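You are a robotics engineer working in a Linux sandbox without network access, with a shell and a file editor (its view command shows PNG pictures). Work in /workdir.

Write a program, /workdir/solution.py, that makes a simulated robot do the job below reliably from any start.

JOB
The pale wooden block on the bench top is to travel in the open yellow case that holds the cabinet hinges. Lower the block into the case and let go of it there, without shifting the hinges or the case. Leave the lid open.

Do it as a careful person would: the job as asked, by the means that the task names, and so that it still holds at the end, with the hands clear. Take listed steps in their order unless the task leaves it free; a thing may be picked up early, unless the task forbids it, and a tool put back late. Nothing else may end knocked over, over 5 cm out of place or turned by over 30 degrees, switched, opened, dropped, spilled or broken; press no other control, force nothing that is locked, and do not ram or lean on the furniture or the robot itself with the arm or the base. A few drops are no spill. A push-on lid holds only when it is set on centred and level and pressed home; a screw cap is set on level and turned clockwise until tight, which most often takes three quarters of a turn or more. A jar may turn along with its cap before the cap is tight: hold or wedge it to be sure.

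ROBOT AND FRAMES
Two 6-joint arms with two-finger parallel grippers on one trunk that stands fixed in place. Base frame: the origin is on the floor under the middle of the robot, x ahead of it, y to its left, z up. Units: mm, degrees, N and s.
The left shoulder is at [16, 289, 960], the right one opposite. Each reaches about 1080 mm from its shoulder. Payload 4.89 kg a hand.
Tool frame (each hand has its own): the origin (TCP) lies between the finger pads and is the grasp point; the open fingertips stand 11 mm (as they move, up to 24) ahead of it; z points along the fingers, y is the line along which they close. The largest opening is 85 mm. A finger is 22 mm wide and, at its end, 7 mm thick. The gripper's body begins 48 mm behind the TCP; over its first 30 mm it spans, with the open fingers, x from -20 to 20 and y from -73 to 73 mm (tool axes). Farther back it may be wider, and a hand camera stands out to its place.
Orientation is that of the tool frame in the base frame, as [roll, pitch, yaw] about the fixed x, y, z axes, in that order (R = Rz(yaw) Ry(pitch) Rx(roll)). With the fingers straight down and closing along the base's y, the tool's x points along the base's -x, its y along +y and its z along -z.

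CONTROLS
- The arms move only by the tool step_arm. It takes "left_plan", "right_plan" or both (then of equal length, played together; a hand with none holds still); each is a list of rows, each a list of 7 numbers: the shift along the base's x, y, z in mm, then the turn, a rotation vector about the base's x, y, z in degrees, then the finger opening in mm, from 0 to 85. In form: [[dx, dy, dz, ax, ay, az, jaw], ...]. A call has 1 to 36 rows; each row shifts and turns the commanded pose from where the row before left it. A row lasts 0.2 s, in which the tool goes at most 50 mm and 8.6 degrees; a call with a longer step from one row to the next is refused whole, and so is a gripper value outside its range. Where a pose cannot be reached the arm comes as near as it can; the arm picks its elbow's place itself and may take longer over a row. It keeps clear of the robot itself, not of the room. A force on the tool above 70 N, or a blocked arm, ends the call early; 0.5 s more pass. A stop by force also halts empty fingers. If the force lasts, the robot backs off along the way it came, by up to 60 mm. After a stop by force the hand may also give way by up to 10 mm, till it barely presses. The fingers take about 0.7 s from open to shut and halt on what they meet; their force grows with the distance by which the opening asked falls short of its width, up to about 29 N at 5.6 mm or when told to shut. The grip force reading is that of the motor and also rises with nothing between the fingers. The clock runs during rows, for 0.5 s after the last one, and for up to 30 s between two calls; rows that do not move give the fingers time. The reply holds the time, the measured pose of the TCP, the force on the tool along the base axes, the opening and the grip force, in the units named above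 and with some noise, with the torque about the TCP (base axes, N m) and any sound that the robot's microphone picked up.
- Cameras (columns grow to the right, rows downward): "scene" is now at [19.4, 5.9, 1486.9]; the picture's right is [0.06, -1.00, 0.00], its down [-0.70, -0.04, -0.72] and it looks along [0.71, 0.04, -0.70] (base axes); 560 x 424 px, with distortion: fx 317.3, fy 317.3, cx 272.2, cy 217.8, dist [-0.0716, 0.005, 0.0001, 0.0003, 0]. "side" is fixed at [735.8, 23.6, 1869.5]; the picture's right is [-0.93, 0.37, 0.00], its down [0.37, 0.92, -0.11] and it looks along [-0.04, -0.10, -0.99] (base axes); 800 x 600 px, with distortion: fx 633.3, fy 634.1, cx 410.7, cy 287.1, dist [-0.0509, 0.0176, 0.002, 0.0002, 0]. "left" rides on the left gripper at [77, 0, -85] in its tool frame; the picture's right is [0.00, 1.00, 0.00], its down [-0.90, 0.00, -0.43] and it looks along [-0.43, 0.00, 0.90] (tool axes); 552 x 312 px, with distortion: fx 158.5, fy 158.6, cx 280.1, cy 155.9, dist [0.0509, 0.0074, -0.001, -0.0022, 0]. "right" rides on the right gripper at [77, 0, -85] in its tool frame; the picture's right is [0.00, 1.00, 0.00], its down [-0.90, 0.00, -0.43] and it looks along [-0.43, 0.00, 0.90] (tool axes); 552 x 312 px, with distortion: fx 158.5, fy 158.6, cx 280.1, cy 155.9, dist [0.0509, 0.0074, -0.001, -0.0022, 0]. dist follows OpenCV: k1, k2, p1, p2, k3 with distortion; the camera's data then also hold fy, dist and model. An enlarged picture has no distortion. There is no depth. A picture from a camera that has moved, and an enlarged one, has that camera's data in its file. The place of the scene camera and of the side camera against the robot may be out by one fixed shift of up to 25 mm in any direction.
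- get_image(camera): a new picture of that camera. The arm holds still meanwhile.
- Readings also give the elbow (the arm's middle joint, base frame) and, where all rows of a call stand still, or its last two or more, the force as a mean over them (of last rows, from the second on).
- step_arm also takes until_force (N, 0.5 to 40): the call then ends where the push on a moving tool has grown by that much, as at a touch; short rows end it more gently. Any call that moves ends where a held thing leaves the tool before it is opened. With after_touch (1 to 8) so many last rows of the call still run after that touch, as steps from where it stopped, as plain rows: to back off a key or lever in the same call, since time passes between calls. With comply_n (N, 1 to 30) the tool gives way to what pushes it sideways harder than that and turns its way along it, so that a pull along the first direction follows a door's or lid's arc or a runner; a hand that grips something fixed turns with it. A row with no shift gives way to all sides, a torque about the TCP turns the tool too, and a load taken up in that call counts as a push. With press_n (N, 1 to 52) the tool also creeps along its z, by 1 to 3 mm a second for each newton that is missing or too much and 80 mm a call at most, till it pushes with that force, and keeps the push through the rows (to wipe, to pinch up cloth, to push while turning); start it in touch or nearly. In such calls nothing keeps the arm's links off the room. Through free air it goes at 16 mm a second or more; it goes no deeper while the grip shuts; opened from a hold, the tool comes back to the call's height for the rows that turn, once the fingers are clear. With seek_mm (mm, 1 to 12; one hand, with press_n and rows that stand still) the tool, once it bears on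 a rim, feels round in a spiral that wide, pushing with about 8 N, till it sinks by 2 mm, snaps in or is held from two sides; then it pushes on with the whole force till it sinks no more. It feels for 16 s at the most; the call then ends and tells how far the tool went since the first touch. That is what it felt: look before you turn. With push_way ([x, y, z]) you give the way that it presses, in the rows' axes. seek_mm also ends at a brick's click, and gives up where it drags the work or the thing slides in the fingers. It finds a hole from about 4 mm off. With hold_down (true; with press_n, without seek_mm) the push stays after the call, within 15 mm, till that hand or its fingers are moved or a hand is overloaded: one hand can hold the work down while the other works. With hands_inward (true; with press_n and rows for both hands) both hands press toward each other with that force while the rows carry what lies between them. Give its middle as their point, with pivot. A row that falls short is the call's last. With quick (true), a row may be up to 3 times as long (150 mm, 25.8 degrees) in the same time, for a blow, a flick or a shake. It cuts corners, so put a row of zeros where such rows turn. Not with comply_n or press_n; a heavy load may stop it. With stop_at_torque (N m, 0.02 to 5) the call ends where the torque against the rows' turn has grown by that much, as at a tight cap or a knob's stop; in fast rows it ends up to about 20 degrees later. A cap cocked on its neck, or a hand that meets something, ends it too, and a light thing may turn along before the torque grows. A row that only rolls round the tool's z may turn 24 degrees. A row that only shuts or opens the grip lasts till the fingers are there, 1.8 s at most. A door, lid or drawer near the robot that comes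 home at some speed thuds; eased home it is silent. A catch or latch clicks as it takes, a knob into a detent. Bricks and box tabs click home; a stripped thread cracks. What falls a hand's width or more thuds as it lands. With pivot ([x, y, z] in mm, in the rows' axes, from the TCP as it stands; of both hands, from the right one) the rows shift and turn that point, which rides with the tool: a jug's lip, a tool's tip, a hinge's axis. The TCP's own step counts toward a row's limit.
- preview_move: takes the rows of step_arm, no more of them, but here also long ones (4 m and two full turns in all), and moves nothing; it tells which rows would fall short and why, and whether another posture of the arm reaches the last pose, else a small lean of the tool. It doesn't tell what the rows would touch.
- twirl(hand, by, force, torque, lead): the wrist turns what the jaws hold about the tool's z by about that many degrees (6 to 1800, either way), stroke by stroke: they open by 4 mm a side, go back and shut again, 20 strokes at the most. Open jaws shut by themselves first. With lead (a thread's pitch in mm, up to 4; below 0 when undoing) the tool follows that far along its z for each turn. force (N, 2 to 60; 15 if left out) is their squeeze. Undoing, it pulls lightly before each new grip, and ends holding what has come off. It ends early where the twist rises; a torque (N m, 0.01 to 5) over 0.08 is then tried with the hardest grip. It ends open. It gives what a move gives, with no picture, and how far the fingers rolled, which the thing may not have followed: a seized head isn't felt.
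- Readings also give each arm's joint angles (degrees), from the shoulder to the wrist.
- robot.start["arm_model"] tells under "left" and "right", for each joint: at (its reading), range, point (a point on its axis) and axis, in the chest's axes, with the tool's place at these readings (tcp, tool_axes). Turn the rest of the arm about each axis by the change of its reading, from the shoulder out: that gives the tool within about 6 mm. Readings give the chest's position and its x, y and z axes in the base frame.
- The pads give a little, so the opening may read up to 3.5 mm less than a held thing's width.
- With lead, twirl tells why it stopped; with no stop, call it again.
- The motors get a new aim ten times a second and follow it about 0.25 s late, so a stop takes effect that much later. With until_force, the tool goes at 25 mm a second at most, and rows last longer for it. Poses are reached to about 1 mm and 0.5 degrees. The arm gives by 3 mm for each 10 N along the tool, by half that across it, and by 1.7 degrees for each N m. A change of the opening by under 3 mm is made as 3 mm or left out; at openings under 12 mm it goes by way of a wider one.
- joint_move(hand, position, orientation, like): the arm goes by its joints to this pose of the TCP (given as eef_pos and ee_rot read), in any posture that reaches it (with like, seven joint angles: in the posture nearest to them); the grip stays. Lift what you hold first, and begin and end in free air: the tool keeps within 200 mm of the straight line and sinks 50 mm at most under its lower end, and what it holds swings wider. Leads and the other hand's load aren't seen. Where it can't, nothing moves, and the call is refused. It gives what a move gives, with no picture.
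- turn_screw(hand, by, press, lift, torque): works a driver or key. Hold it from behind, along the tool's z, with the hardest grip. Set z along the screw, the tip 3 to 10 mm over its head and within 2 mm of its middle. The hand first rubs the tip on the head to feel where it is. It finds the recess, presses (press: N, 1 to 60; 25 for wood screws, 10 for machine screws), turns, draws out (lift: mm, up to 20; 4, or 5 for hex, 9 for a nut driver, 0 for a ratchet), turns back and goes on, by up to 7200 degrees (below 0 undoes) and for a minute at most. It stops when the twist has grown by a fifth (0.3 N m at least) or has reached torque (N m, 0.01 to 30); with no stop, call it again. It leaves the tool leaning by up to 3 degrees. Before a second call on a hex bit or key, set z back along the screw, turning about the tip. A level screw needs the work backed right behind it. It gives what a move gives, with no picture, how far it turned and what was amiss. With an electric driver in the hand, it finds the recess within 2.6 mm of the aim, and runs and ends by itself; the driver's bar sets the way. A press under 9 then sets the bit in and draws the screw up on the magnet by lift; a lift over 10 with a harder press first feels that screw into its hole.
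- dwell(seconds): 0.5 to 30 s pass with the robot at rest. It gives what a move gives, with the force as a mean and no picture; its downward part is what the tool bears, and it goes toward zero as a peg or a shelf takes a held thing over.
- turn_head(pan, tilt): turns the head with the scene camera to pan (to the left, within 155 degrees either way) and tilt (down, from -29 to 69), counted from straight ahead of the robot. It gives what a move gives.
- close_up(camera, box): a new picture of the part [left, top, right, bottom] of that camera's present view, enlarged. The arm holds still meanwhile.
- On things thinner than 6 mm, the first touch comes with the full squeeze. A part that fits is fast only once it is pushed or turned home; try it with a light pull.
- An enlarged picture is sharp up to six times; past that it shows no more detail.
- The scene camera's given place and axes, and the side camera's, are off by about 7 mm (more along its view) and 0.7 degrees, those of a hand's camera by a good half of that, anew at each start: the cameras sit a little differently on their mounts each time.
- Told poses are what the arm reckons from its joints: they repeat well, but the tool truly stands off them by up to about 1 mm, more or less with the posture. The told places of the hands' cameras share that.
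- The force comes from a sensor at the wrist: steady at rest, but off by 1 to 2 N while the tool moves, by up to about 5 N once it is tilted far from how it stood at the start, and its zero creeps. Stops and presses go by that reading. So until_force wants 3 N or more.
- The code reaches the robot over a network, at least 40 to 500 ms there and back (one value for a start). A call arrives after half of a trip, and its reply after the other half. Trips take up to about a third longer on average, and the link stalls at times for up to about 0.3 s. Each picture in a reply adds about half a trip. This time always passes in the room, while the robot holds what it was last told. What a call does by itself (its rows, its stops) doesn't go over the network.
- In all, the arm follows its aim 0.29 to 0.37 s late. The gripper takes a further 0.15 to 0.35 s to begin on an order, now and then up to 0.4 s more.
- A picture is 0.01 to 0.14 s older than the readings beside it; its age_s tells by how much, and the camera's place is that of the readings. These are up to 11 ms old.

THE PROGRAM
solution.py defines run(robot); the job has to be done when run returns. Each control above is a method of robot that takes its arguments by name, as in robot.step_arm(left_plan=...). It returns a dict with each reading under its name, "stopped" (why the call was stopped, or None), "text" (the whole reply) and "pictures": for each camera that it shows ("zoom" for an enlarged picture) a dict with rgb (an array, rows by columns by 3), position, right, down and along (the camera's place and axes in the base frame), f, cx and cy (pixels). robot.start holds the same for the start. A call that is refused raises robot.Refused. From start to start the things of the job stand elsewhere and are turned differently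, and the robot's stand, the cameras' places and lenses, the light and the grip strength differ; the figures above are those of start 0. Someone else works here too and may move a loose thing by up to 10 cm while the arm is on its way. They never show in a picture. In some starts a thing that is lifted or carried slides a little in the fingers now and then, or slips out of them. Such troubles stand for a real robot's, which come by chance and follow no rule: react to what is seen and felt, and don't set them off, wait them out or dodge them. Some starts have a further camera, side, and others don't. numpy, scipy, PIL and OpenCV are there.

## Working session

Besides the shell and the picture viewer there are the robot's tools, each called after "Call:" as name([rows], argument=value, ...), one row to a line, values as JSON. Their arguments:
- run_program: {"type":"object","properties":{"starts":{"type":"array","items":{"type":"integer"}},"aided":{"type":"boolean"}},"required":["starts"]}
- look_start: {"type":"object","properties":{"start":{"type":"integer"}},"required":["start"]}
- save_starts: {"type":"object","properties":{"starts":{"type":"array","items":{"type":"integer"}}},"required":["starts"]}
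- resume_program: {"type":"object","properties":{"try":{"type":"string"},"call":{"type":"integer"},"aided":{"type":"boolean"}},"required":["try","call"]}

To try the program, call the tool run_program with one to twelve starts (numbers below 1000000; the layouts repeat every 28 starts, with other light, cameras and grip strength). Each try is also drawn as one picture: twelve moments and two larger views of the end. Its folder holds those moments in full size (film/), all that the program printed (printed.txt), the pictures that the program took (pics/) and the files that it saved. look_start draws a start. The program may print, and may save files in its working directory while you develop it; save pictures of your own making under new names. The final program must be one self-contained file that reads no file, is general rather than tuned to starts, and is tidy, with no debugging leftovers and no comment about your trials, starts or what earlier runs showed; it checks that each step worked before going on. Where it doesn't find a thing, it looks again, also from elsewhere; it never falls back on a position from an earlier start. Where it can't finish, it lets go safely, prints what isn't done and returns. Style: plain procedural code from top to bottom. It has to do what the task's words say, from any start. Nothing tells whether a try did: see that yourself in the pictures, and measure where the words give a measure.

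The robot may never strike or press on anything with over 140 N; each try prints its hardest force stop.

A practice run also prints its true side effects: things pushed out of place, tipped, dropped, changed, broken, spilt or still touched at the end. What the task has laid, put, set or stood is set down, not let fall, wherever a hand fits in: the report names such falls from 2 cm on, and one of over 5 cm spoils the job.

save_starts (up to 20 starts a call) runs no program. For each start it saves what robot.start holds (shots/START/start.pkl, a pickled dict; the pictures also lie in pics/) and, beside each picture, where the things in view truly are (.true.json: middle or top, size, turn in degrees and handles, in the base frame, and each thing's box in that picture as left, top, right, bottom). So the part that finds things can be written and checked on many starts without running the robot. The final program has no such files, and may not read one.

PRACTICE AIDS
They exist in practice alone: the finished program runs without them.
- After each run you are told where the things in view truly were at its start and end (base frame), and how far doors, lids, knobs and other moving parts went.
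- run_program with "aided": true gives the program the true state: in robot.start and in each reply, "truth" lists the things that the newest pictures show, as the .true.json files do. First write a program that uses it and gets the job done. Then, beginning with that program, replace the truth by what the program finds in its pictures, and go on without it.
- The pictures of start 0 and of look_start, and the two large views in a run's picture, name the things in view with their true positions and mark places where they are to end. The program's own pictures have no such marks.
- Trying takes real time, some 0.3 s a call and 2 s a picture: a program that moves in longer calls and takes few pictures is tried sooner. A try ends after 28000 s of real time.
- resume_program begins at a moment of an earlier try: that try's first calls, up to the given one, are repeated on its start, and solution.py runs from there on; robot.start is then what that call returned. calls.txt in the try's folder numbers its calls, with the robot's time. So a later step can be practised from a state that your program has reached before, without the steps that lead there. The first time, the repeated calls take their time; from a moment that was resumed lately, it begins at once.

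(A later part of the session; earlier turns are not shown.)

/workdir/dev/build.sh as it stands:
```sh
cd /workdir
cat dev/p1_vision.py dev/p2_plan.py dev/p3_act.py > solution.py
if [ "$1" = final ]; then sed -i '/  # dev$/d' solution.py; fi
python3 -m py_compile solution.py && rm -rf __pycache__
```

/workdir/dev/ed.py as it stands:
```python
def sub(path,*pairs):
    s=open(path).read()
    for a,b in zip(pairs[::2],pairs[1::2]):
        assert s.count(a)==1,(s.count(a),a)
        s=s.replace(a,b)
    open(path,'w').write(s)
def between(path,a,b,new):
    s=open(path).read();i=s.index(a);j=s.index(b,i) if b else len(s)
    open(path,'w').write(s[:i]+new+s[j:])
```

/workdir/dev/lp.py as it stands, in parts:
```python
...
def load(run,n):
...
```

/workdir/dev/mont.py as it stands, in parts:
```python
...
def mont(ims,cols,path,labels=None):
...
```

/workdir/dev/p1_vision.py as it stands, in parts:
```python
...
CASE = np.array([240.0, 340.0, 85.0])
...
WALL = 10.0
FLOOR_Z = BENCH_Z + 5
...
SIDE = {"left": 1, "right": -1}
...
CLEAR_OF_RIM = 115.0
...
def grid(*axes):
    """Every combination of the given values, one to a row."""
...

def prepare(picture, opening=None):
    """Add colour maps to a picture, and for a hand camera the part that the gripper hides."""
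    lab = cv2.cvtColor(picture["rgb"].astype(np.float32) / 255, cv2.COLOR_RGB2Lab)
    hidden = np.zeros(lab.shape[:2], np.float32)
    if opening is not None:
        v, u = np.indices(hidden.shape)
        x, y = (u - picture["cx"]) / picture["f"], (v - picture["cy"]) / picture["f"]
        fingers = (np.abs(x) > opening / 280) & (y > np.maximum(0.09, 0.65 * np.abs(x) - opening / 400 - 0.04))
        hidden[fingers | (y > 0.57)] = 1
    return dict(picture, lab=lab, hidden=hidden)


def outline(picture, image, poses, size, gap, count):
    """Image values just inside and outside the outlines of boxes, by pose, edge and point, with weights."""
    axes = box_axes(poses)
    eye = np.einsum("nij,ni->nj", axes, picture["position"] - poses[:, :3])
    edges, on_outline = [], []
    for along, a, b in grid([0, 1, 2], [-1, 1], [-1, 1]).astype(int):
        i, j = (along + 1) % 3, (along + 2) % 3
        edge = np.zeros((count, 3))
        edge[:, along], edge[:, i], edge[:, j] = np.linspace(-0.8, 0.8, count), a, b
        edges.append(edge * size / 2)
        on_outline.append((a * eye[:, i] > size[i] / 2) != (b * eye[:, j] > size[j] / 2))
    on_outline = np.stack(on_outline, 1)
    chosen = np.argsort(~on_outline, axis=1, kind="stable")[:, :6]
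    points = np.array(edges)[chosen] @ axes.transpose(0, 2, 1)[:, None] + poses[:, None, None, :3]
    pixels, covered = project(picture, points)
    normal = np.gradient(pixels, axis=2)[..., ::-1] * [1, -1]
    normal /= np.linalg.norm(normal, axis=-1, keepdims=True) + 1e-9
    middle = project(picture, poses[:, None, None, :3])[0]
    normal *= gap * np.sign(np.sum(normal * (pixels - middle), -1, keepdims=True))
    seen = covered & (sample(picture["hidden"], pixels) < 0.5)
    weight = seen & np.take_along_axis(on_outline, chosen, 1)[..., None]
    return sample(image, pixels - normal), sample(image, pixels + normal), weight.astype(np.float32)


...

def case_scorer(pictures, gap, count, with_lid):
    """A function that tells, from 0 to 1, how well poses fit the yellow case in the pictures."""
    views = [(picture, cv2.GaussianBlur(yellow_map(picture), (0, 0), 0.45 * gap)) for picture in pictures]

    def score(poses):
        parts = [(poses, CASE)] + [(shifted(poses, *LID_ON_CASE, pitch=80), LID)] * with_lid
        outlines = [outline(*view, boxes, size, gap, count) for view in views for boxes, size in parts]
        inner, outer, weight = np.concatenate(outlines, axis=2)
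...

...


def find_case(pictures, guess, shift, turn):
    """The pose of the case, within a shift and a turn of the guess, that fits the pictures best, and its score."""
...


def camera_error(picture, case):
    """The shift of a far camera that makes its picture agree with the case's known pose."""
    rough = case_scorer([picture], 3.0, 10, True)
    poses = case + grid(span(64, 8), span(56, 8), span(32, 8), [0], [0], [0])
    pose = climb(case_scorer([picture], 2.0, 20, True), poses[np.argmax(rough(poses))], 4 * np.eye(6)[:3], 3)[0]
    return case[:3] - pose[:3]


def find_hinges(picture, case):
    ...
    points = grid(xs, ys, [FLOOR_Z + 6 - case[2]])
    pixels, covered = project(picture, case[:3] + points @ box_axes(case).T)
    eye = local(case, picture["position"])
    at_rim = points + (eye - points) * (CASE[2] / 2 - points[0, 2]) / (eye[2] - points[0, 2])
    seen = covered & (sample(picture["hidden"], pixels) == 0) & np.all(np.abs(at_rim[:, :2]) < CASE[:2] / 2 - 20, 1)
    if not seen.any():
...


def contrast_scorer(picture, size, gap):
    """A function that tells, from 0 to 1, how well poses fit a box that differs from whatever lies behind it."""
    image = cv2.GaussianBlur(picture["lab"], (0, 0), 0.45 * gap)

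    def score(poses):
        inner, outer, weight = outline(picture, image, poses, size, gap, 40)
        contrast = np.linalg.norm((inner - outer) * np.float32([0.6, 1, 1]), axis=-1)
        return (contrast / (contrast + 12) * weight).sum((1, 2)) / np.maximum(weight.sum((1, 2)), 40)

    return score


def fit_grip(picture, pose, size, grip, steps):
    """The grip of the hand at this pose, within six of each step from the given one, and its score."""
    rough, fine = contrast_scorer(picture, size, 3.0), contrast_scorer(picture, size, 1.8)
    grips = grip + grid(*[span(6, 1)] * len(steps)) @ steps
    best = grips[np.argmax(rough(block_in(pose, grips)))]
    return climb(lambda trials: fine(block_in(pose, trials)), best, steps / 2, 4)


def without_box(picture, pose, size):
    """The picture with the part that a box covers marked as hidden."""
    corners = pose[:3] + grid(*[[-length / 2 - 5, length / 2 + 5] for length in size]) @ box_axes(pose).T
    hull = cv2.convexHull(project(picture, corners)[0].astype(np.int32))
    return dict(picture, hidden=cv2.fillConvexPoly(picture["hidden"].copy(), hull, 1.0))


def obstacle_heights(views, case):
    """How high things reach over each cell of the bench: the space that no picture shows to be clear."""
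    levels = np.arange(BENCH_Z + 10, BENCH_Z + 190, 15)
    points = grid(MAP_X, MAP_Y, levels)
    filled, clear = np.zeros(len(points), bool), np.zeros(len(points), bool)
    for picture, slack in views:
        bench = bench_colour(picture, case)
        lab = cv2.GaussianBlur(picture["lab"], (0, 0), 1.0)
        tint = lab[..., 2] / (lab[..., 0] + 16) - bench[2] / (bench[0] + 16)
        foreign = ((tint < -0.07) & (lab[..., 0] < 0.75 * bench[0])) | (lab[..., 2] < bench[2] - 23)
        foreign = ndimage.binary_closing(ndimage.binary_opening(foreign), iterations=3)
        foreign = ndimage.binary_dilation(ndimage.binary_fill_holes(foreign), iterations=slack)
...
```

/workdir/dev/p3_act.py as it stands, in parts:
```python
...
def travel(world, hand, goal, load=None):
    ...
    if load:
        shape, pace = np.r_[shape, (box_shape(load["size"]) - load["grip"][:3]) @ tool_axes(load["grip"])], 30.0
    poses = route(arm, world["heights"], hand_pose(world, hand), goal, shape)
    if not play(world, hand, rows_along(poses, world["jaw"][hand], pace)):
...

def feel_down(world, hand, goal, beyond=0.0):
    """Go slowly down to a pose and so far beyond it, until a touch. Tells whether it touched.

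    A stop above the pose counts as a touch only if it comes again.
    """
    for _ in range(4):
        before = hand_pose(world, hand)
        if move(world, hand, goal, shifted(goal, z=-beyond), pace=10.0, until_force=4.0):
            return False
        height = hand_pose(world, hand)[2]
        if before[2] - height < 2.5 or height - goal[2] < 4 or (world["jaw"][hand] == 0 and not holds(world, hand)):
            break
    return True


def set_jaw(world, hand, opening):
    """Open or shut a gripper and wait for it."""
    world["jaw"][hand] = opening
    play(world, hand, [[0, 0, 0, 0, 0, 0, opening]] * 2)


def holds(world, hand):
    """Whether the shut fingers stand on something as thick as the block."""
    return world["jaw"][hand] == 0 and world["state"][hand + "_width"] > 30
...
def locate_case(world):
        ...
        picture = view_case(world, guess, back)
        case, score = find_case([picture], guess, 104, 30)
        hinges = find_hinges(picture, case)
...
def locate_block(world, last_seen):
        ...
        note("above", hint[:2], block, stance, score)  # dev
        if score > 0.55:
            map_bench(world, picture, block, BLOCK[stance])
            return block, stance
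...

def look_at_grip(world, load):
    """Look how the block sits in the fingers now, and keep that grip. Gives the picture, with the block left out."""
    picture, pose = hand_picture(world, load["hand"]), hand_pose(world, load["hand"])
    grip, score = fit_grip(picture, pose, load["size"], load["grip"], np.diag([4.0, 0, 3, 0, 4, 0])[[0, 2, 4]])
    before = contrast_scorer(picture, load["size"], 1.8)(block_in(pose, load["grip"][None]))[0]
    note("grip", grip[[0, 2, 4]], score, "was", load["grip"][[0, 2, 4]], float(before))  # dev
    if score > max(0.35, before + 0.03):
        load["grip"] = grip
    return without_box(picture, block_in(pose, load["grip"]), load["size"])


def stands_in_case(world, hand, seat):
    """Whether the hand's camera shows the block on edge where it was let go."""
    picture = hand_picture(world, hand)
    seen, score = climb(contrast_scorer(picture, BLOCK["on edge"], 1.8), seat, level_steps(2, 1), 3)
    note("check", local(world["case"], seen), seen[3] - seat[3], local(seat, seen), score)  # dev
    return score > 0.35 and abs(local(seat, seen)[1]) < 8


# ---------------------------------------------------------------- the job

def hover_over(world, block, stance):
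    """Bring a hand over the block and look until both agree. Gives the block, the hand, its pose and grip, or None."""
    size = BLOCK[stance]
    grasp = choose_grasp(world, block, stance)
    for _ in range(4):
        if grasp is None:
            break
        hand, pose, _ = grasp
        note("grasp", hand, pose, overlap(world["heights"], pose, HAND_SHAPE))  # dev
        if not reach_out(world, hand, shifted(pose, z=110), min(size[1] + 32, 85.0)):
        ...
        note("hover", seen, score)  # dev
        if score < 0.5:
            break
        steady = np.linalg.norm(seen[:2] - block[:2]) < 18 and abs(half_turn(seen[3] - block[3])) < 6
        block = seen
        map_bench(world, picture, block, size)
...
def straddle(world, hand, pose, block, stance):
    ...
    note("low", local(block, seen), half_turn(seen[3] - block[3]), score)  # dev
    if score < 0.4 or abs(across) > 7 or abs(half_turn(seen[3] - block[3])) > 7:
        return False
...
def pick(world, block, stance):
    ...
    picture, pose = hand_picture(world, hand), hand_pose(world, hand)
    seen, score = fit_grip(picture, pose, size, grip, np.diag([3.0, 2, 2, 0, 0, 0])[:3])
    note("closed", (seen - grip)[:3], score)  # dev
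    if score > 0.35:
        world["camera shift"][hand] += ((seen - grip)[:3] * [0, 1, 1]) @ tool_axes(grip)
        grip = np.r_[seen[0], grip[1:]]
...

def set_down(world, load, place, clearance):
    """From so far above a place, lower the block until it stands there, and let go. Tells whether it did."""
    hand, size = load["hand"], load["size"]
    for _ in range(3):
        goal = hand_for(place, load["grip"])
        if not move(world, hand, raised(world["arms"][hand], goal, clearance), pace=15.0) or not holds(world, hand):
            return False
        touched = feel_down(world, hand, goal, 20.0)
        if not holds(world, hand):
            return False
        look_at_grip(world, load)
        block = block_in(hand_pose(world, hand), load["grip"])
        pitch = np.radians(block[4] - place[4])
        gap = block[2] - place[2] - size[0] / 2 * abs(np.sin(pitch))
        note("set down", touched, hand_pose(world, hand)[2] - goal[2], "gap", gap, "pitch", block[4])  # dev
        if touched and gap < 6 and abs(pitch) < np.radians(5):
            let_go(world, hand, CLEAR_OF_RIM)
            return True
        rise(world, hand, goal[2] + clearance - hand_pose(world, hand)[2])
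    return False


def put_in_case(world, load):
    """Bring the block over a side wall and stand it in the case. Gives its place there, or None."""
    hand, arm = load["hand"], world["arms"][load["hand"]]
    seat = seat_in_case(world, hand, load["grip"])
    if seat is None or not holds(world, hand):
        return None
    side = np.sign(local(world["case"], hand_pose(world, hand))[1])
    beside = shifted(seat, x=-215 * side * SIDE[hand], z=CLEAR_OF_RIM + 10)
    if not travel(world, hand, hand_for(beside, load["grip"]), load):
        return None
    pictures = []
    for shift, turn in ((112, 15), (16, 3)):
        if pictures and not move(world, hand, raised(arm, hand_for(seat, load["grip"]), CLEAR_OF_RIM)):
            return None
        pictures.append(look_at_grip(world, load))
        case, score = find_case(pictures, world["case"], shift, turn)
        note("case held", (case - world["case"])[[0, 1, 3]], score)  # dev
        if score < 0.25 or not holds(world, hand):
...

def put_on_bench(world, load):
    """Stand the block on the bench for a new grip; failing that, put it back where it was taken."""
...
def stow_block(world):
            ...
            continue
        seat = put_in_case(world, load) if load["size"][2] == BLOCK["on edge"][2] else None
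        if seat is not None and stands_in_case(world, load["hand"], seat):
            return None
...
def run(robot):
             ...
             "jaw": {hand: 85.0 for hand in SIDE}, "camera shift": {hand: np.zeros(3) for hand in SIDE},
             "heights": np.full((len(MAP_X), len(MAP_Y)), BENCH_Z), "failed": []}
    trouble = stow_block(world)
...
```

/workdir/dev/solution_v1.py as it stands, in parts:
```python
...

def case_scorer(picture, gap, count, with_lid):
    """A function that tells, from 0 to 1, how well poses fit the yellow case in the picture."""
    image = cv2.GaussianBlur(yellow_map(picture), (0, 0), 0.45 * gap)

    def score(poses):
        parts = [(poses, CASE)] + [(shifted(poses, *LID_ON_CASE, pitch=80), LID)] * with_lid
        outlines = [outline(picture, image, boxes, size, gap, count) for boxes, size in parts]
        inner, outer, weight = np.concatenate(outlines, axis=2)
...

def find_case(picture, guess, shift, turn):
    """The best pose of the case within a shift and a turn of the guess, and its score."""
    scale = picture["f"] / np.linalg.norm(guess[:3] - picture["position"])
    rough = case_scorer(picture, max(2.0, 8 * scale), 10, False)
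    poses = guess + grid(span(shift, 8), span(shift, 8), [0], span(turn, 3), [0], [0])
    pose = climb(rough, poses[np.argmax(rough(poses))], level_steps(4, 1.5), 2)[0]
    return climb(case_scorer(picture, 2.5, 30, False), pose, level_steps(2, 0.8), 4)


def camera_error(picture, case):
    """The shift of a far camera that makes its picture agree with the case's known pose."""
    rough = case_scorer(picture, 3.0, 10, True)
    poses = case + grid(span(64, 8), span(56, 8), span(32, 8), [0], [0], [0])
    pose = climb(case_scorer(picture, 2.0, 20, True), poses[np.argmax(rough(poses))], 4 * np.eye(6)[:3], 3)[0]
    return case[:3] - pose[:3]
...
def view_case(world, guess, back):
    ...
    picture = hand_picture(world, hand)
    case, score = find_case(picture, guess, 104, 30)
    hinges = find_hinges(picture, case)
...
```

View /workdir/dev/a.png

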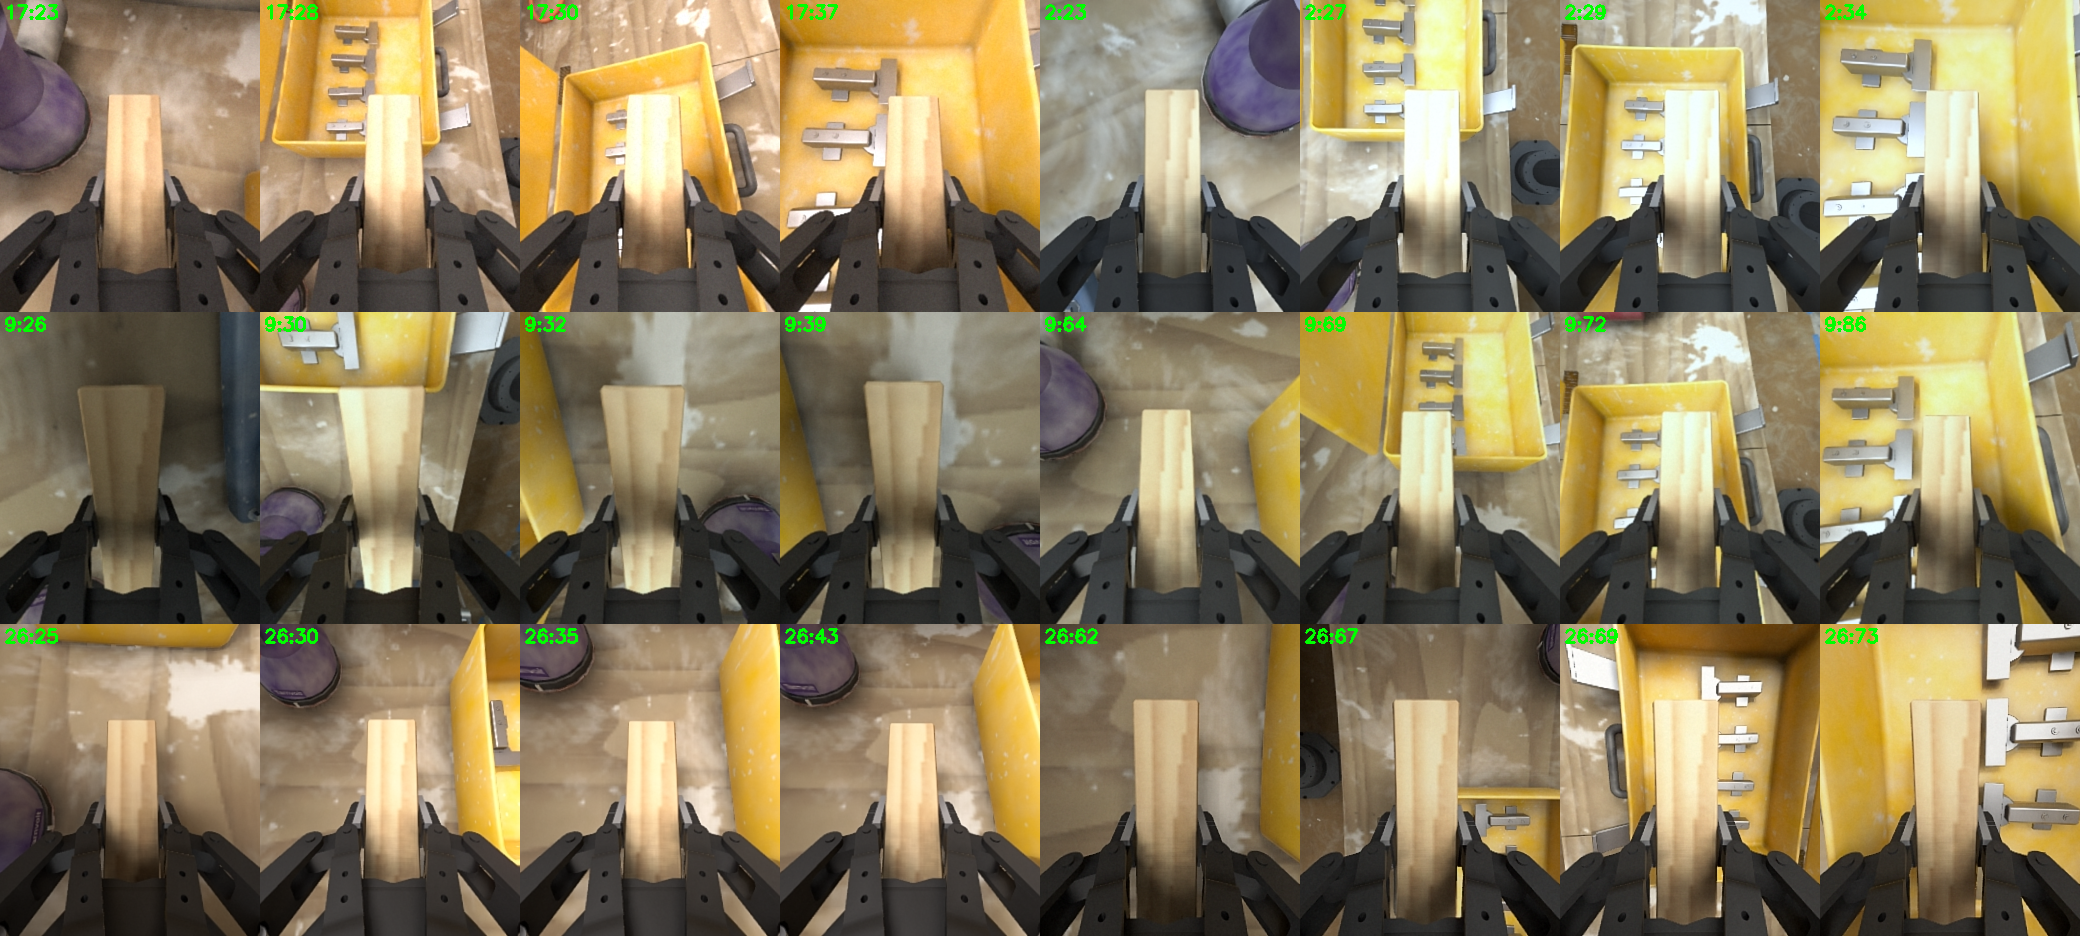

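```bash
cd /workdir; cat > dev/t8.py <<'EOF'
import sys;sys.path[:0]=['dev','.']
import solution
from solution import *
from lp import *
from t7 import pose_of
np.set_printoptions(suppress=True,precision=1,linewidth=250)
def make(gapf,knee,blur):
    def cs(picture,size,gap):
        gap=gap if gap>2 else gapf
        image = cv2.GaussianBlur(picture["lab"], (0, 0), blur if gap==gapf else 0.45*gap)
        def score(poses):
            inner, outer, weight = outline(picture, image, poses, size, gap, 60)
            contrast = np.linalg.norm((inner - outer) * np.float32([0.6, 1, 1]), axis=-1)
            return (contrast / (contrast + knee) * weight).sum((1, 2)) / np.maximum(weight.sum((1, 2)), 40)
        return score
    return cs
def prep(p):
    p=prepare(p);v=np.indices(p['hidden'].shape)[0];p['hidden'][(v-p['cy'])/p['f']>0.57]=1;return p
size=BLOCK['on edge']
for var in ((1.8,12,.8),(0.8,12,.6),(0.8,40,.6),(0.6,100,.8)):
  solution.contrast_scorer=make(*var);print(var)
  for r,ns in (('008_start17',[23,28,30,37]),('008_start2',[23,27,29,34]),('008_start9',[26,30,32,39]),('008_start9',[64,69,72,86]),('008_start26',[25,30,35,43]),('008_start26',[62,67,69,73])):
    p=prep(load(r,ns[0]));q=pose_of(p);g=np.array([0,0,26,0,q[4],0.])
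    seen,sc=fit_grip(p,q,size,g,np.diag([3.0,2,2,0,0,0])[:3]);sh=((seen-g)[:3]*[0,1,1])@tool_axes(g);o=[r[9:],(seen-g)[:3],f'{sc:.2f}'];g[0]=seen[0]
    for n in ns:
        p=load(r,n);q=pose_of(p);p=prep(dict(p,position=p['position']+tool_axes(q)@sh))
        s2,sc=fit_grip(p,q,size,g,np.diag([4.0,0,3,0,4,0])[[0,2,4]]);o+=[(s2-g)[[0,2,4]]]
    print('  ',*o)
EOF
python3 dev/t8.py
```

```text
(1.8, 12, 0.8)
   17 [-0.4  2.5  0.5] 0.58 [ 0.2  0.2 -0.5] [ 1.  -2.4  0.8] [ 1.  -0.6 -0.8] [ 1.5 -1.1  0.8]
   2 [0.  1.4 5.6] 0.59 [-0.5  0.9  0. ] [ 0.   0.6 -0.5] [0.  0.8 0. ] [0.  0.2 1. ]
   9 [ 0.8 -3.4  1.8] 0.41 [ 0.  -0.8  0.5] [ 0.5  1.5 -1.5] [-0.2  3.8 -1.8] [-1.2 -6.6 16.8]
   9 [-1.1 -2.8  5.8] 0.61 [ 0.2  0.  -0.2] [ 2.5  3.4 -3.8] [-21.5   3.2  -4.5] [ 0.   8.1 -0.2]
   26 [-3.   0.9 13.6] 0.52 [0. 0. 0.] [-0.2  1.7 -1.8] [-3.5 -0.2  5.8] [-2.5 -2.1  8.2]
   26 [-0.8 -2.8 -0.2] 0.56 [ 0.   2.1 -2. ] [-1.   1.9  0.5] [ 0.8  0.6 -2.8] [ 1.8  2.1 -9. ]
(0.8, 12, 0.6)
   17 [-0.4  2.5  0.5] 0.46 [0. 0. 0.] [-0.5 -2.1  2.2] [ 0.5 -1.7  0.8] [ 3.  -2.1 -0.2]
   2 [-0.2  1.5  5.9] 0.47 [-0.5  0.4  0.5] [0.  0.4 0. ] [ 0.8  0.8 -1.2] [0.  1.3 0. ]
   9 [ 0.6 -3.   3.4] 0.27 [0. 0. 0.] [ 0.8 -0.8 -1.8] [ 0.   3.  -1.8] [  0.  -10.3  17.8]
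   9 [-0.8 -2.8  5.2] 0.50 [ 0.8  1.5 -2.2] [ 2.   3.4 -3.5] [-21.5   4.5  -5.2] [ 1.2  9.2 -3.2]
   26 [-3.   0.9 13.6] 0.42 [0. 0. 0.] [-1.8  0.9  1. ] [-3.  0.  5.] [-3.8 -2.1  9.5]
   26 [-1.3 -2.8  1. ] 0.45 [ 0.  -0.2  0.2] [-0.2  0.6  0.5] [ 1.   0.4 -3.2] [ 2.   0.8 -8.5]
(0.8, 40, 0.6)
   17 [-0.4  2.5  0.4] 0.21 [ 0.5  0.  -0.5] [-0.5 -1.3  1.8] [-1.  -0.9  2. ] [ 3.  -1.7 -0.5]
   2 [-0.8  1.5  7. ] 0.22 [ 0.2 -0.2 -0.2] [ 0.5 -0.8  0. ] [-28.   3.  -4.] [0.5 0.2 0.2]
   9 [ 0.6 -3.   3. ] 0.10 [0.  0.4 0. ] [ 0.8 -0.6 -1.8] [ 0.   3.4 -1.8] [  0.  -10.3  18. ]
   9 [-0.8 -2.8  5.2] 0.23 [ 0.2  0.8 -1. ] [-6.2  4.5 -3.8] [-22.    4.7  -5. ] [-0.5  9.8 -1.5]
   26 [-3.   0.9 13.6] 0.19 [0. 0. 0.] [-1.5  0.8  0.8] [-3.  0.  5.] [-3.8 -2.1  9.5]
   26 [-1.1 -2.8  0.6] 0.20 [ 0.   0.4 -0.5] [-0.5  1.1  0.8] [ 1.   0.9 -4. ] [ 2.   0.9 -8.8]
(0.6, 100, 0.8)
   17 [-0.2  2.5  0.4] 0.07 [ 0.2  0.  -0.2] [ 1.  -1.9  0.5] [ 0.5 -2.1  1.2] [ 0.8 -1.9  2. ]
   2 [-0.4  1.5  6.5] 0.07 [0. 0. 0.] [-1.   0.6  1.2] [-28.5   2.2  -3.2] [-0.8  1.9  0.8]
   9 [ 0.6 -3.4  0.9] 0.03 [ 0.  -0.2  0.2] [ 1.  -1.1  3.5] [ 0.   5.6 -2. ] [-0.8 -7.5 17.5]
   9 [-0.8 -2.8  5.5] 0.08 [ 2.   1.5 -4. ] [-6.2  4.1 -3.8] [-22.2   3.8  -4.5] [-0.2  9.  -1.2]
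   26 [-3.   0.9 13.4] 0.06 [ 0.   0.4 -0.2] [-1.5  1.3  0.8] [-3.2  0.   5.2] [-4.  -2.1  9.8]
   26 [-0.8 -2.8  0. ] 0.07 [-0.5  0.9  0.2] [ 0.2  1.9 -2.5] [ 0.5  1.7 -3.2] [ 1.8  1.5 -8.5]
```

```bash
cd /workdir; cat > dev/t9.py <<'EOF'
import sys;sys.path[:0]=['dev','.']
import solution
from solution import *
from lp import *
from tr import truth
from t7 import pose_of
np.set_printoptions(suppress=True,precision=1,linewidth=250)
def prep(p):
    p=prepare(p);v=np.indices(p['hidden'].shape)[0];p['hidden'][(v-p['cy'])/p['f']>0.57]=1;return p
size=BLOCK['on edge']
for r,ns in (('008_start17',[23,28,30,37]),('008_start2',[23,27,29,34]),('008_start9',[64,69,72,86]),('008_start26',[62,67,69,73])):
    t=truth(int(r[9:]));case=np.r_[t['case']['top'][:2],922.5,0,0,0]
    p=prep(load(r,ns[0]));q=pose_of(p);g=np.array([0,0,26,0,q[4],0.])
    seen,sc=fit_grip(p,q,size,g,np.diag([3.0,2,2,0,0,0])[:3]);sh=((seen-g)[:3]*[0,1,1])@tool_axes(g);g[0]=seen[0];o=[r[9:]]
    for n in ns[1:]:
        p=load(r,n);q=pose_of(p);p=without_box(prepare(dict(p,position=p['position']+tool_axes(q)@sh),38),block_in(q,g),size)
        c,sc=find_case([p],case+[3,3,0,0,0,0],16,3);h=np.sort(find_hinges(p,case)[:,0]);o+=[(c-case)[[0,1,3]],f'{sc:.2f}',len(h),h[15:16],'|']
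    print(*o)
EOF
python3 dev/t9.py
```

```text
17 [  1.2 -11.5   0.2] 0.84 1945 [-14.] | [-2.  -8.8  0.1] 0.81 214 [60.] | [-7.2  2.   0.2] 0.29 1256 [0.] |
2 [ 6.  -5.5  0.3] 0.86 2188 [-12.] | [ 3.8 -0.8 -0. ] 0.86 924 [28.] | [-0.5  7.8  2.1] 0.16 1443 [0.] |
9 [ 0.  -6.8 -0. ] 0.81 1614 [-18.] | [-0.2 -0.8  0.2] 0.86 804 [24.] | [-5.2 18.5  0.2] 0.21 1460 [-10.] |
26 [ 4.5 -7.5  0.8] 0.82 0 [] | [-0.2  7.5 -0.2] 0.80 1267 [-18.] | [ -1.5 -18.2  -0.1] 0.17 1093 [-16.] |
```

```bash
cd /workdir; python3 - <<'EOF'
import sys;sys.path[:0]=['dev','.']
from lp import *
L=[('008_start17',41),('008_start2',37),('008_start9',90),('008_start26',77),('008_start17',37),('008_start26',73)]
mont([load(r,n)['rgb'] for r,n in L],3,'dev/a.png',[f'{r}:{n}' for r,n in L])
EOF
```

```text
(no output)
```

View /workdir/dev/a.png

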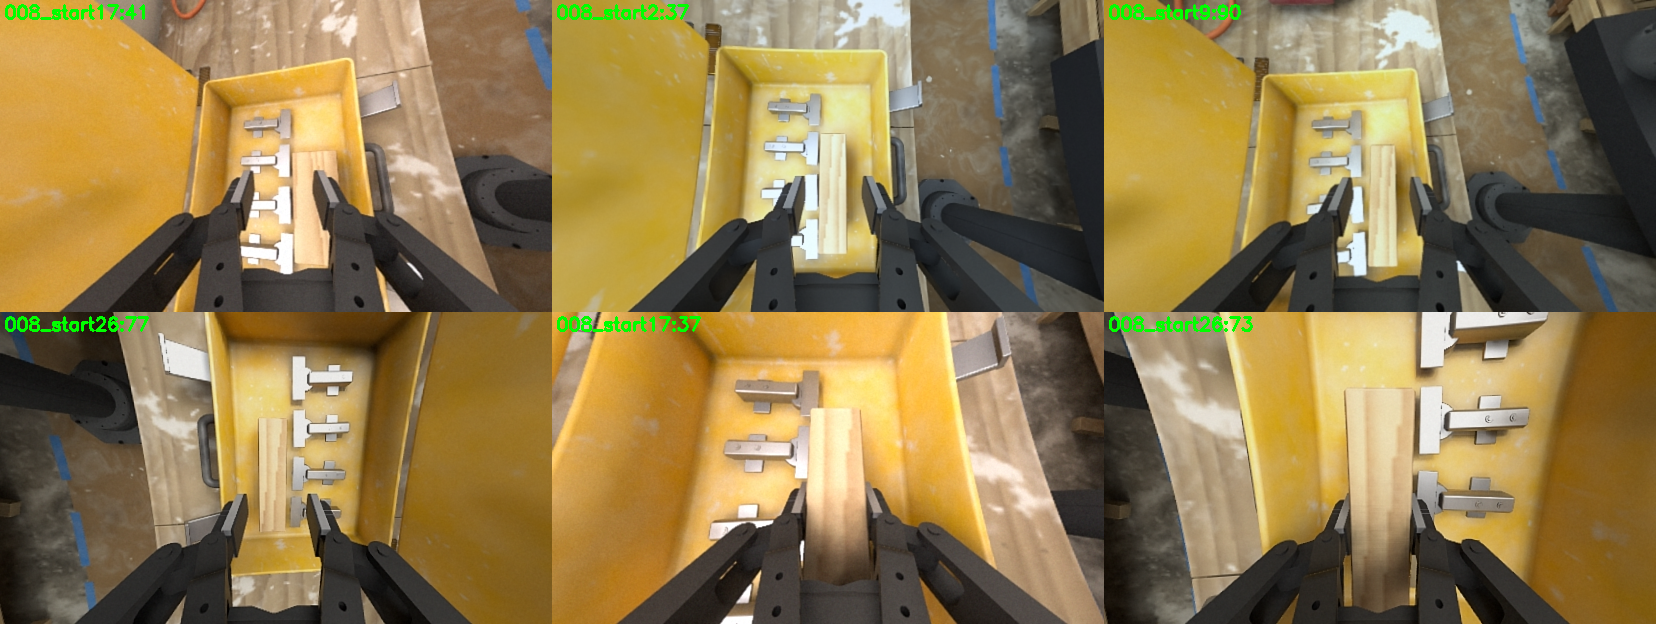

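```bash
cd /workdir; python3 - <<'EOF'
import sys;sys.path[:0]=['dev']
from ed import *
P1,P2,P3='dev/p1_vision.py','dev/p2_plan.py','dev/p3_act.py'
between(P1,'def prepare','def outline','''def prepare(picture, opening=None):
    """Add Lab colours to a picture, and for each pixel the height up to which the gripper hides things."""
    lab = cv2.cvtColor(picture["rgb"].astype(np.float32) / 255, cv2.COLOR_RGB2Lab)
    v, u = np.indices(lab.shape[:2])
    x, y = (u - picture["cx"]) / picture["f"], (v - picture["cy"]) / picture["f"]
    palm = fingers = np.zeros(x.shape, bool)
    if opening is not None:
        palm = y > 0.57
        fingers = (np.abs(x) > opening / 280) & (y > np.maximum(0.09, 0.65 * np.abs(x) - opening / 400 - 0.04))
    top = np.float32(picture["position"][2])
    return dict(picture, lab=lab, hidden=top * (palm | fingers), hidden_by_palm=top * palm)


def without_box(picture, pose, size):
    """The picture with what lies behind a box marked as hidden."""
    corners = pose[:3] + grid(*[[-length / 2 - 5, length / 2 + 5] for length in size]) @ box_axes(pose).T
    hull = cv2.convexHull(project(picture, corners)[0].astype(np.int32))
    box = cv2.fillConvexPoly(np.zeros_like(picture["hidden"]), hull, corners[:, 2].max())
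    return dict(picture, hidden=np.maximum(picture["hidden"], box))


def in_sight(picture, points):
    """Pixels of points, and whether the picture shows them."""
    pixels, covered = project(picture, points)
    return pixels, covered & (sample(picture["hidden"], pixels) < points[..., 2])


''')
between(P1,'def contrast_scorer','def obstacle_heights','''def contrast_scorer(picture, size, gap):
    """A function that tells, from 0 to 1, how well poses fit a box that differs from whatever lies behind it."""
    image = cv2.GaussianBlur(picture["lab"], (0, 0), max(0.45 * gap, 0.6))

    def score(poses):
        inner, outer, weight = outline(picture, image, poses, size, gap, 40)
        contrast = np.linalg.norm((inner - outer) * np.float32([0.6, 1, 1]), axis=-1)
        edge_weight = weight.mean(2)
        support = (contrast / (contrast + 12) * weight).mean(2) / (edge_weight + 1e-6)
        return ((np.sqrt(support) * edge_weight).sum(1) / np.maximum(edge_weight.sum(1), 1.0)) ** 2

    return score


def fit_grip(picture, pose, size, grip, steps):
    """The grip of the hand at this pose, within six of each step from the given one, and its score."""
    picture = dict(picture, hidden=picture["hidden_by_palm"])
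    rough, fine = contrast_scorer(picture, size, 2.2), contrast_scorer(picture, size, 1.0)
    grips = grip + grid(*[span(6, 1)] * len(steps)) @ steps
    best = grips[np.argmax(rough(block_in(pose, grips)))]
    return climb(lambda trials: fine(block_in(pose, trials)), best, steps / 2, 3)


def find_in_case(picture, case):
    """The best pose for the block on the floor at the front of the case, its stance and its score."""
    fits = []
    picture = dict(picture, hidden=picture["hidden_by_palm"])
    for stance in ("on edge", "flat"):
        size = BLOCK[stance]
        x, y, yaw = grid(np.arange(WALL + (size[1] - CASE[0]) / 2, -size[1] / 2, 4), span(80, 5), span(9, 3)).T
        poses = shifted(case, x, y, FLOOR_Z + size[2] / 2 - case[2], 90 + yaw)
        best = poses[np.argmax(contrast_scorer(picture, size, 2.2)(poses))]
        pose, score = climb(contrast_scorer(picture, size, 1.0), best, level_steps(2, 1), 3)
        fits.append((pose, stance, score))
    return max(fits, key=lambda fit: fit[2])


''')
sub(P1,'''    pixels, covered = project(picture, points)
    normal =''','''    pixels, seen = in_sight(picture, points)
    normal =''','''    seen = covered & (sample(picture["hidden"], pixels) < 0.5)
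    weight''','''    weight''',
'''    pixels, covered = project(picture, case[:3] + points @ box_axes(case).T)''','''    pixels, seen = in_sight(picture, case[:3] + points @ box_axes(case).T)''',
'''    seen = covered & (sample(picture["hidden"], pixels) == 0) & np.all(''','''    seen &= np.all(''',
'''        pixels, covered = project(picture, points)
        seen = covered & (sample(picture["hidden"], pixels) < 0.5)
''','''        pixels, seen = in_sight(picture, points)
''',
'''def case_scorer(pictures, gap''','''def case_scorer(picture, gap''','''yellow case in the pictures."""
    views = [(picture, cv2.GaussianBlur(yellow_map(picture), (0, 0), 0.45 * gap)) for picture in pictures]
''','''yellow case in the picture."""
    image = cv2.GaussianBlur(yellow_map(picture), (0, 0), 0.45 * gap)
''','outline(*view, boxes, size, gap, count) for view in views for boxes','outline(picture, image, boxes, size, gap, count) for boxes',
'case_scorer([picture], 3.0','case_scorer(picture, 3.0','case_scorer([picture], 2.0','case_scorer(picture, 2.0')
between(P1,'def find_case','def camera_error','''def find_case(picture, guess, shift, turn):
    """The best pose of the case within a shift and a turn of the guess, and its score.

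    Its height is left free in the fit, to take up the camera's error along its view.
    """
    scale = picture["f"] / np.linalg.norm(guess[:3] - picture["position"])
    rough = case_scorer(picture, max(2.0, 8 * scale), 10, False)
    poses = guess + grid(span(shift, 8), span(shift, 8), [0], span(turn, 3), [0], [0])
    pose = climb(rough, poses[np.argmax(rough(poses))], level_steps(4, 1.5), 2)[0]
    pose, score = climb(case_scorer(picture, 2.5, 30, False), pose, np.diag([2, 2, 2, 0.8, 0, 0])[:4], 4)
    return np.r_[pose[:2], guess[2], pose[3:]], score


''')
sub(P3,'find_case([picture], guess, 104, 30)','find_case(picture, guess, 104, 30)',
'''        shape, pace = np.r_[shape, (box_shape(load["size"]) - load["grip"][:3]) @ tool_axes(load["grip"])], 30.0
''','''        sagged = box_shape(load["size"]) - load["grip"][:3] - [0, 0, 20]
        shape, pace = np.r_[shape, sagged @ tool_axes(load["grip"])], 30.0
''',
'''        if score > 0.55:
            map_bench''','''        doubted = any(np.linalg.norm(block[:2] - place[:2]) < 40 for place in world["mistaken"])
        if score > (0.6 if doubted else 0.47):
            map_bench''',
'''        if score < 0.5:
            break
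''','''        if score < 0.5:
            world["mistaken"].append(block)
            break
''','"failed": []}','"failed": [], "mistaken": []}','if score < 0.4 or abs(across)','if score < 0.3 or abs(across)',
'np.diag([3.0, 2, 2, 0, 0, 0])[:3])','np.diag([3.0, 1.5, 3, 0, 0, 0])[:3])','    if score > 0.35:\n        world["camera','    if score > 0.2:\n        world["camera',
'''        if seat is not None and stands_in_case(world, load["hand"], seat):''','''        if seat is not None and lies_in_case(world, load["hand"]):''')
between(P3,'def feel_down','def set_jaw','''def feel_down(world, hand, goal, beyond=0.0):
    """Go slowly down to a pose and so far beyond it, until a touch. Tells whether it touched.

    A stop above the pose counts only if it comes again. A held block is then pressed a little
    harder, which levels it in the fingers where it has touched with one end.
    """
    arm, jaw, force = world["arms"][hand], world["jaw"][hand], 4.0
    goal = unwound(arm, goal)
    for _ in range(5):
        start = unwound(arm, hand_pose(world, hand))
        near = goal + (start - goal) * 20 / max(start[2] - goal[2], 20)
        rows = rows_along(np.array([start, near]), jaw, 8.0) if start[2] > near[2] + 1 else []
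        rows += rows_along(np.array([near if rows else start, goal, shifted(goal, z=-beyond)]), jaw, 2.5)
        if play(world, hand, rows, until_force=force):
            return False
        height = hand_pose(world, hand)[2]
        if start[2] - height < 2 or height - goal[2] < 3 or (jaw == 0 and not holds(world, hand)):
            break
        force = 8.0 if jaw == 0 and height - goal[2] < 40 else 4.0
    return True


''')
between(P3,'def look_at_grip','# ---------------------------------------------------------------- the job','''def look_at_grip(world, load):
    """Look how far the block has slid in the fingers, and keep that grip. Gives the picture without the block."""
    picture, pose = hand_picture(world, load["hand"]), hand_pose(world, load["hand"])
    grip, score = fit_grip(picture, pose, load["size"], load["grip"], np.diag([1.5, 0, 3, 0, 0, 0])[[0, 2]])
    note("grip", grip[[0, 2, 4]], score)  # dev
    if score > 0.2:
        load["grip"] = grip
    return without_box(picture, block_in(pose, load["grip"]), load["size"])


def follow_case(world, picture):
    """Find the case again, where it was or where it has been moved to. Gives how far off that is, or None."""
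    near, far = (find_case(picture, world["case"], shift, turn) for shift, turn in ((16, 3), (112, 15)))
    case, score = far if far[1] > near[1] + 0.05 else near
    note("case held", (near[0] - world["case"])[[0, 1, 3]], near[1], (far[0] - world["case"])[[0, 1, 3]], far[1])  # dev
    if score < 0.4:
        return None
    distance = np.linalg.norm(case[:2] - world["case"][:2])
    world.update(case=case, heights=obstacle_heights(world["views"], case) if distance > 20 else world["heights"])
    return distance


def lies_in_case(world, hand):
    """Whether the hand's camera shows the block on the case's floor, before the hinges."""
    block, stance, score = find_in_case(hand_picture(world, hand), world["case"])
    note("check", local(world["case"], block), block[3], stance, score)  # dev
    return score > 0.3


''')
between(P3,'def set_down','def put_on_bench','''def set_down(world, load, place, clearance):
    """From so far above a place, lower the block until it stands there, and let go. Tells whether it did."""
    hand = load["hand"]
    goal = hand_for(place, load["grip"])
    top = raised(world["arms"][hand], goal, clearance)
    if not holds(world, hand) or not move(world, hand, top, pace=15.0):
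        return False
    touched = feel_down(world, hand, goal, 20.0)
    if not holds(world, hand):
        return False
    look_at_grip(world, load)
    gap = block_in(hand_pose(world, hand), load["grip"])[2] - place[2]
    note("set down", touched, "hand", hand_pose(world, hand)[2] - goal[2], "gap", gap)  # dev
    if touched and gap < 6:
        let_go(world, hand, CLEAR_OF_RIM)
        return True
    move(world, hand, top, pace=15.0)
    return False


def put_in_case(world, load):
    """Carry the block over the case, line it up there and stand it on the floor. Tells whether it did."""
    hand, distance = load["hand"], np.inf
    seat = seat_in_case(world, hand, load["grip"])
    for _ in range(3):
        if seat is None or not holds(world, hand):
            return False
        if not travel(world, hand, raised(world["arms"][hand], hand_for(seat, load["grip"]), CLEAR_OF_RIM), load):
            return False
        distance = follow_case(world, look_at_grip(world, load))
        seat = None if distance is None else seat_in_case(world, hand, load["grip"])
        if seat is not None and distance < 20:
            note("seat", seat, local(world["case"], seat))  # dev
            nearer_wall = shifted(seat, y=-6 * SIDE[hand])
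            return set_down(world, load, seat, CLEAR_OF_RIM) or set_down(world, load, nearer_wall, CLEAR_OF_RIM)
    return False


''')
sub(P3,'''        seat = put_in_case(world, load) if load["size"][2] == BLOCK["on edge"][2] else None
        if seat is not None and lies_in_case(world, load["hand"]):''','''        if load["size"][2] == BLOCK["on edge"][2] and put_in_case(world, load) and lies_in_case(world, load["hand"]):''',
'    hand, distance = load["hand"], np.inf\n','    hand = load["hand"]\n')
EOF
sh dev/build.sh; cat > dev/t10.py <<'EOF'
import sys;sys.path[:0]=['dev','.']
from solution import *
from lp import *
from tr import truth
from t7 import pose_of
np.set_printoptions(suppress=True,precision=1,linewidth=250)
for r,n in [('008_start17',41),('008_start2',37),('008_start9',90),('008_start26',77),('008_start17',10),('008_start2',10),('008_start9',10),('008_start26',10)]:
    t=truth(int(r[9:]));case=np.r_[t['case']['top'][:2],922.5,0,0,0];p=prepare(load(r,n),46)
    b,st,sc=find_in_case(p,case);print(r,n,local(case,b),b[3],st,round(sc,2))
size=BLOCK['on edge']
for r,ns in (('008_start17',[23,28,30,37]),('008_start2',[23,27,29,34]),('008_start9',[26,30,32,39]),('008_start9',[64,69,72,86]),('008_start26',[25,30,35,43]),('008_start26',[62,67,69,73])):
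    p=prepare(load(r,ns[0]),38);q=pose_of(p);g=np.array([0,0,26,0,q[4],0.])
    seen,sc=fit_grip(p,q,size,g,np.diag([3.0,1.5,3,0,0,0])[:3]);sh=((seen-g)[:3]*[0,1,1])@tool_axes(g);o=[r[9:],(seen-g)[:3],f'{sc:.2f}'];g[0]=seen[0]
    for n in ns:
        p=load(r,n);q=pose_of(p);p=prepare(dict(p,position=p['position']+tool_axes(q)@sh),38)
        g2=g.copy()
        if n==ns[-1]: g2[4]=q[4]
        s2,sc=fit_grip(p,q,size,g2,np.diag([1.5,0,3,0,4,0])[[0,2]]);o+=[(s2-g)[[0,2]],f'{sc:.2f}']
    print('  ',*o)
EOF
python3 dev/t10.py
```

```text
008_start17 41 [-62.5  27.  -18.5] 90.5 flat 0.42
008_start2 37 [-41.   31.5  -2.5] 89.5 on edge 0.52
008_start9 90 [-88.5  82.   -2.5] 87.75 on edge 0.42
008_start26 77 [-56.  -35.   -2.5] 90.0 on edge 0.43
008_start17 10 [-66.  -65.  -18.5] 80.75 flat 0.37
008_start2 10 [-69.  -53.  -18.5] 91.25 flat 0.34
008_start9 10 [-18.  -13.5  -2.5] 89.5 on edge 0.33
008_start26 10 [-19.5   8.   -2.5] 81.0 on edge 0.32
   17 [-0.4  2.6  0.4] 0.50 [ 0.2 -0.4] 0.50 [ 1.5 -2.2] 0.58 [ 1.3 -1.9] 0.57 [ 3.8 -1.5] 0.52
   2 [-0.8  1.5  6.8] 0.52 [0. 0.] 0.52 [0. 0.] 0.59 [ 0.9 -0.4] 0.56 [-0.4 -0.8] 0.48
   9 [ 0.8 -3.6  1.5] 0.31 [0. 0.] 0.31 [0.6 1.9] 0.43 [-0.2  3. ] 0.37 [-1.7  2.2] 0.39
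   9 [-1.1 -2.8  5.6] 0.54 [0. 0.] 0.54 [-9.4  3. ] 0.55 [-0.6  3.4] 0.56 [-0.6  8.6] 0.47
   26 [-4.5  0.9 16.5] 0.45 [ 0.8 -1.5] 0.46 [-0.2 -1.1] 0.54 [ 2.8 -3.4] 0.52 [-2.1 -5.6] 0.55
   26 [-1.1 -2.8  0.4] 0.49 [-0.2  0.4] 0.49 [-0.6  1.5] 0.51 [ 0.2 -0.4] 0.51 [ 1.7 -0.4] 0.48
```

```bash
cd /workdir; python3 - <<'EOF'
import sys;sys.path[:0]=['dev']
from ed import *
P1,P2,P3='dev/p1_vision.py','dev/p2_plan.py','dev/p3_act.py'
between(P1,'def find_in_case','def obstacle_heights','''def fit_nearby(picture, guess, size, reach):
    """The best level pose of a box within reach of a guess, and its score."""
    x, y, yaw = grid(span(reach, 2), span(reach, 2), span(4, 2)).T
    poses = shifted(guess, x, y, yaw=yaw)
    best = poses[np.argmax(contrast_scorer(picture, size, 1.8)(poses))]
    return climb(contrast_scorer(picture, size, 1.0), best, level_steps(1, 1), 2)


''')
EOF
sh dev/build.sh; cat > dev/t10.py <<'EOF'
import sys;sys.path[:0]=['dev','.']
from solution import *
from lp import *
from tr import truth
np.set_printoptions(suppress=True,precision=1,linewidth=250)
seats={17:[922,-13.5,920,-90,0,0],2:[754,-220,920,-90,0,0],9:[752.8,-119,920,-93.7,0,0],26:[908,-230,920,90,0,0]}
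for r,n in [('008_start17',41),('008_start2',37),('008_start9',90),('008_start26',77),('008_start17',10),('008_start2',10),('008_start9',10),('008_start26',10)]:
    seat=np.array(seats[int(r[9:])],float);p=prepare(load(r,n),46 if n>10 else 85)
    b,sc=fit_nearby(p,seat,BLOCK['on edge'],6);b2,sc2=fit_nearby(p,seat+[-20,0,-16,0,0,0],BLOCK['flat'],10);print(r,n,b-seat,round(sc,2),b2-seat,round(sc2,2))
EOF
python3 dev/t10.py
```

```text
008_start17 41 [-9.   2.5  0.   1.5  0.   0. ] 0.36 [-24.5   3.5 -16.    0.    0.    0. ] 0.5
008_start2 37 [ 1.   1.5  0.  -0.5  0.   0. ] 0.52 [-10.5  -8.  -16.    1.5   0.    0. ] 0.29
008_start9 90 [2.5 0.9 0.  0.  0.  0. ] 0.45 [-12.5  -8.  -16.   -0.5   0.    0. ] 0.32
008_start26 77 [-4. -4.  0.  0.  0.  0.] 0.43 [ -7.   0. -16.  -2.   0.   0.] 0.26
008_start17 10 [-10.5  -8.    0.   -0.5   0.    0. ] 0.31 [-23.  -8. -16.  -4.   0.   0.] 0.29
008_start2 10 [0.5 4.5 0.  2.  0.  0. ] 0.24 [-26.5  15.  -16.   -0.5   0.    0. ] 0.32
008_start9 10 [13.1  0.6  0.   4.   0.   0. ] 0.25 [-13.4  13.  -16.   -6.5   0.    0. ] 0.3
008_start26 10 [ 5.5  0.   0.  -2.5  0.   0. ] 0.2 [-24.    4.5 -16.   -0.5   0.    0. ] 0.21
```

```bash
cd /workdir; python3 - <<'EOF'
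import sys;sys.path[:0]=['dev']
from ed import *
P1,P2,P3='dev/p1_vision.py','dev/p2_plan.py','dev/p3_act.py'
between(P3,'def lies_in_case','# ---------------------------------------------------------------- the job','''def lies_in_case(world, load):
    """Whether the block is seen on the case's floor where it was let go, from there or from another side."""
    stood, case = load["stood"], world["case"]
    toppled = stood + shifted(case, x=-20, z=(BLOCK["flat"][2] - BLOCK["on edge"][2]) / 2) - case
    for again in (False, True):
        picture = view_case(world, case, 60) if again else hand_picture(world, load["hand"])
        fits = [fit_nearby(picture, stood, BLOCK["on edge"], 6), fit_nearby(picture, toppled, BLOCK["flat"], 10)]
        note("check", local(stood, fits[0][0]), fits[0][1], fits[1][1])  # dev
        if max(score for _, score in fits) > 0.36:
            return True
    return False


''')
sub(P3,'lies_in_case(world, load["hand"])','lies_in_case(world, load)','''    gap = block_in(hand_pose(world, hand), load["grip"])[2] - place[2]
''','''    block = block_in(hand_pose(world, hand), load["grip"])
    gap = block[2] - place[2]
''','''    if touched and gap < 6:
''','''    if touched and gap < 6:
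        load["stood"] = np.r_[block[:2], place[2:]]
''')
EOF
sh dev/build.sh
```

```text
(no output)
```

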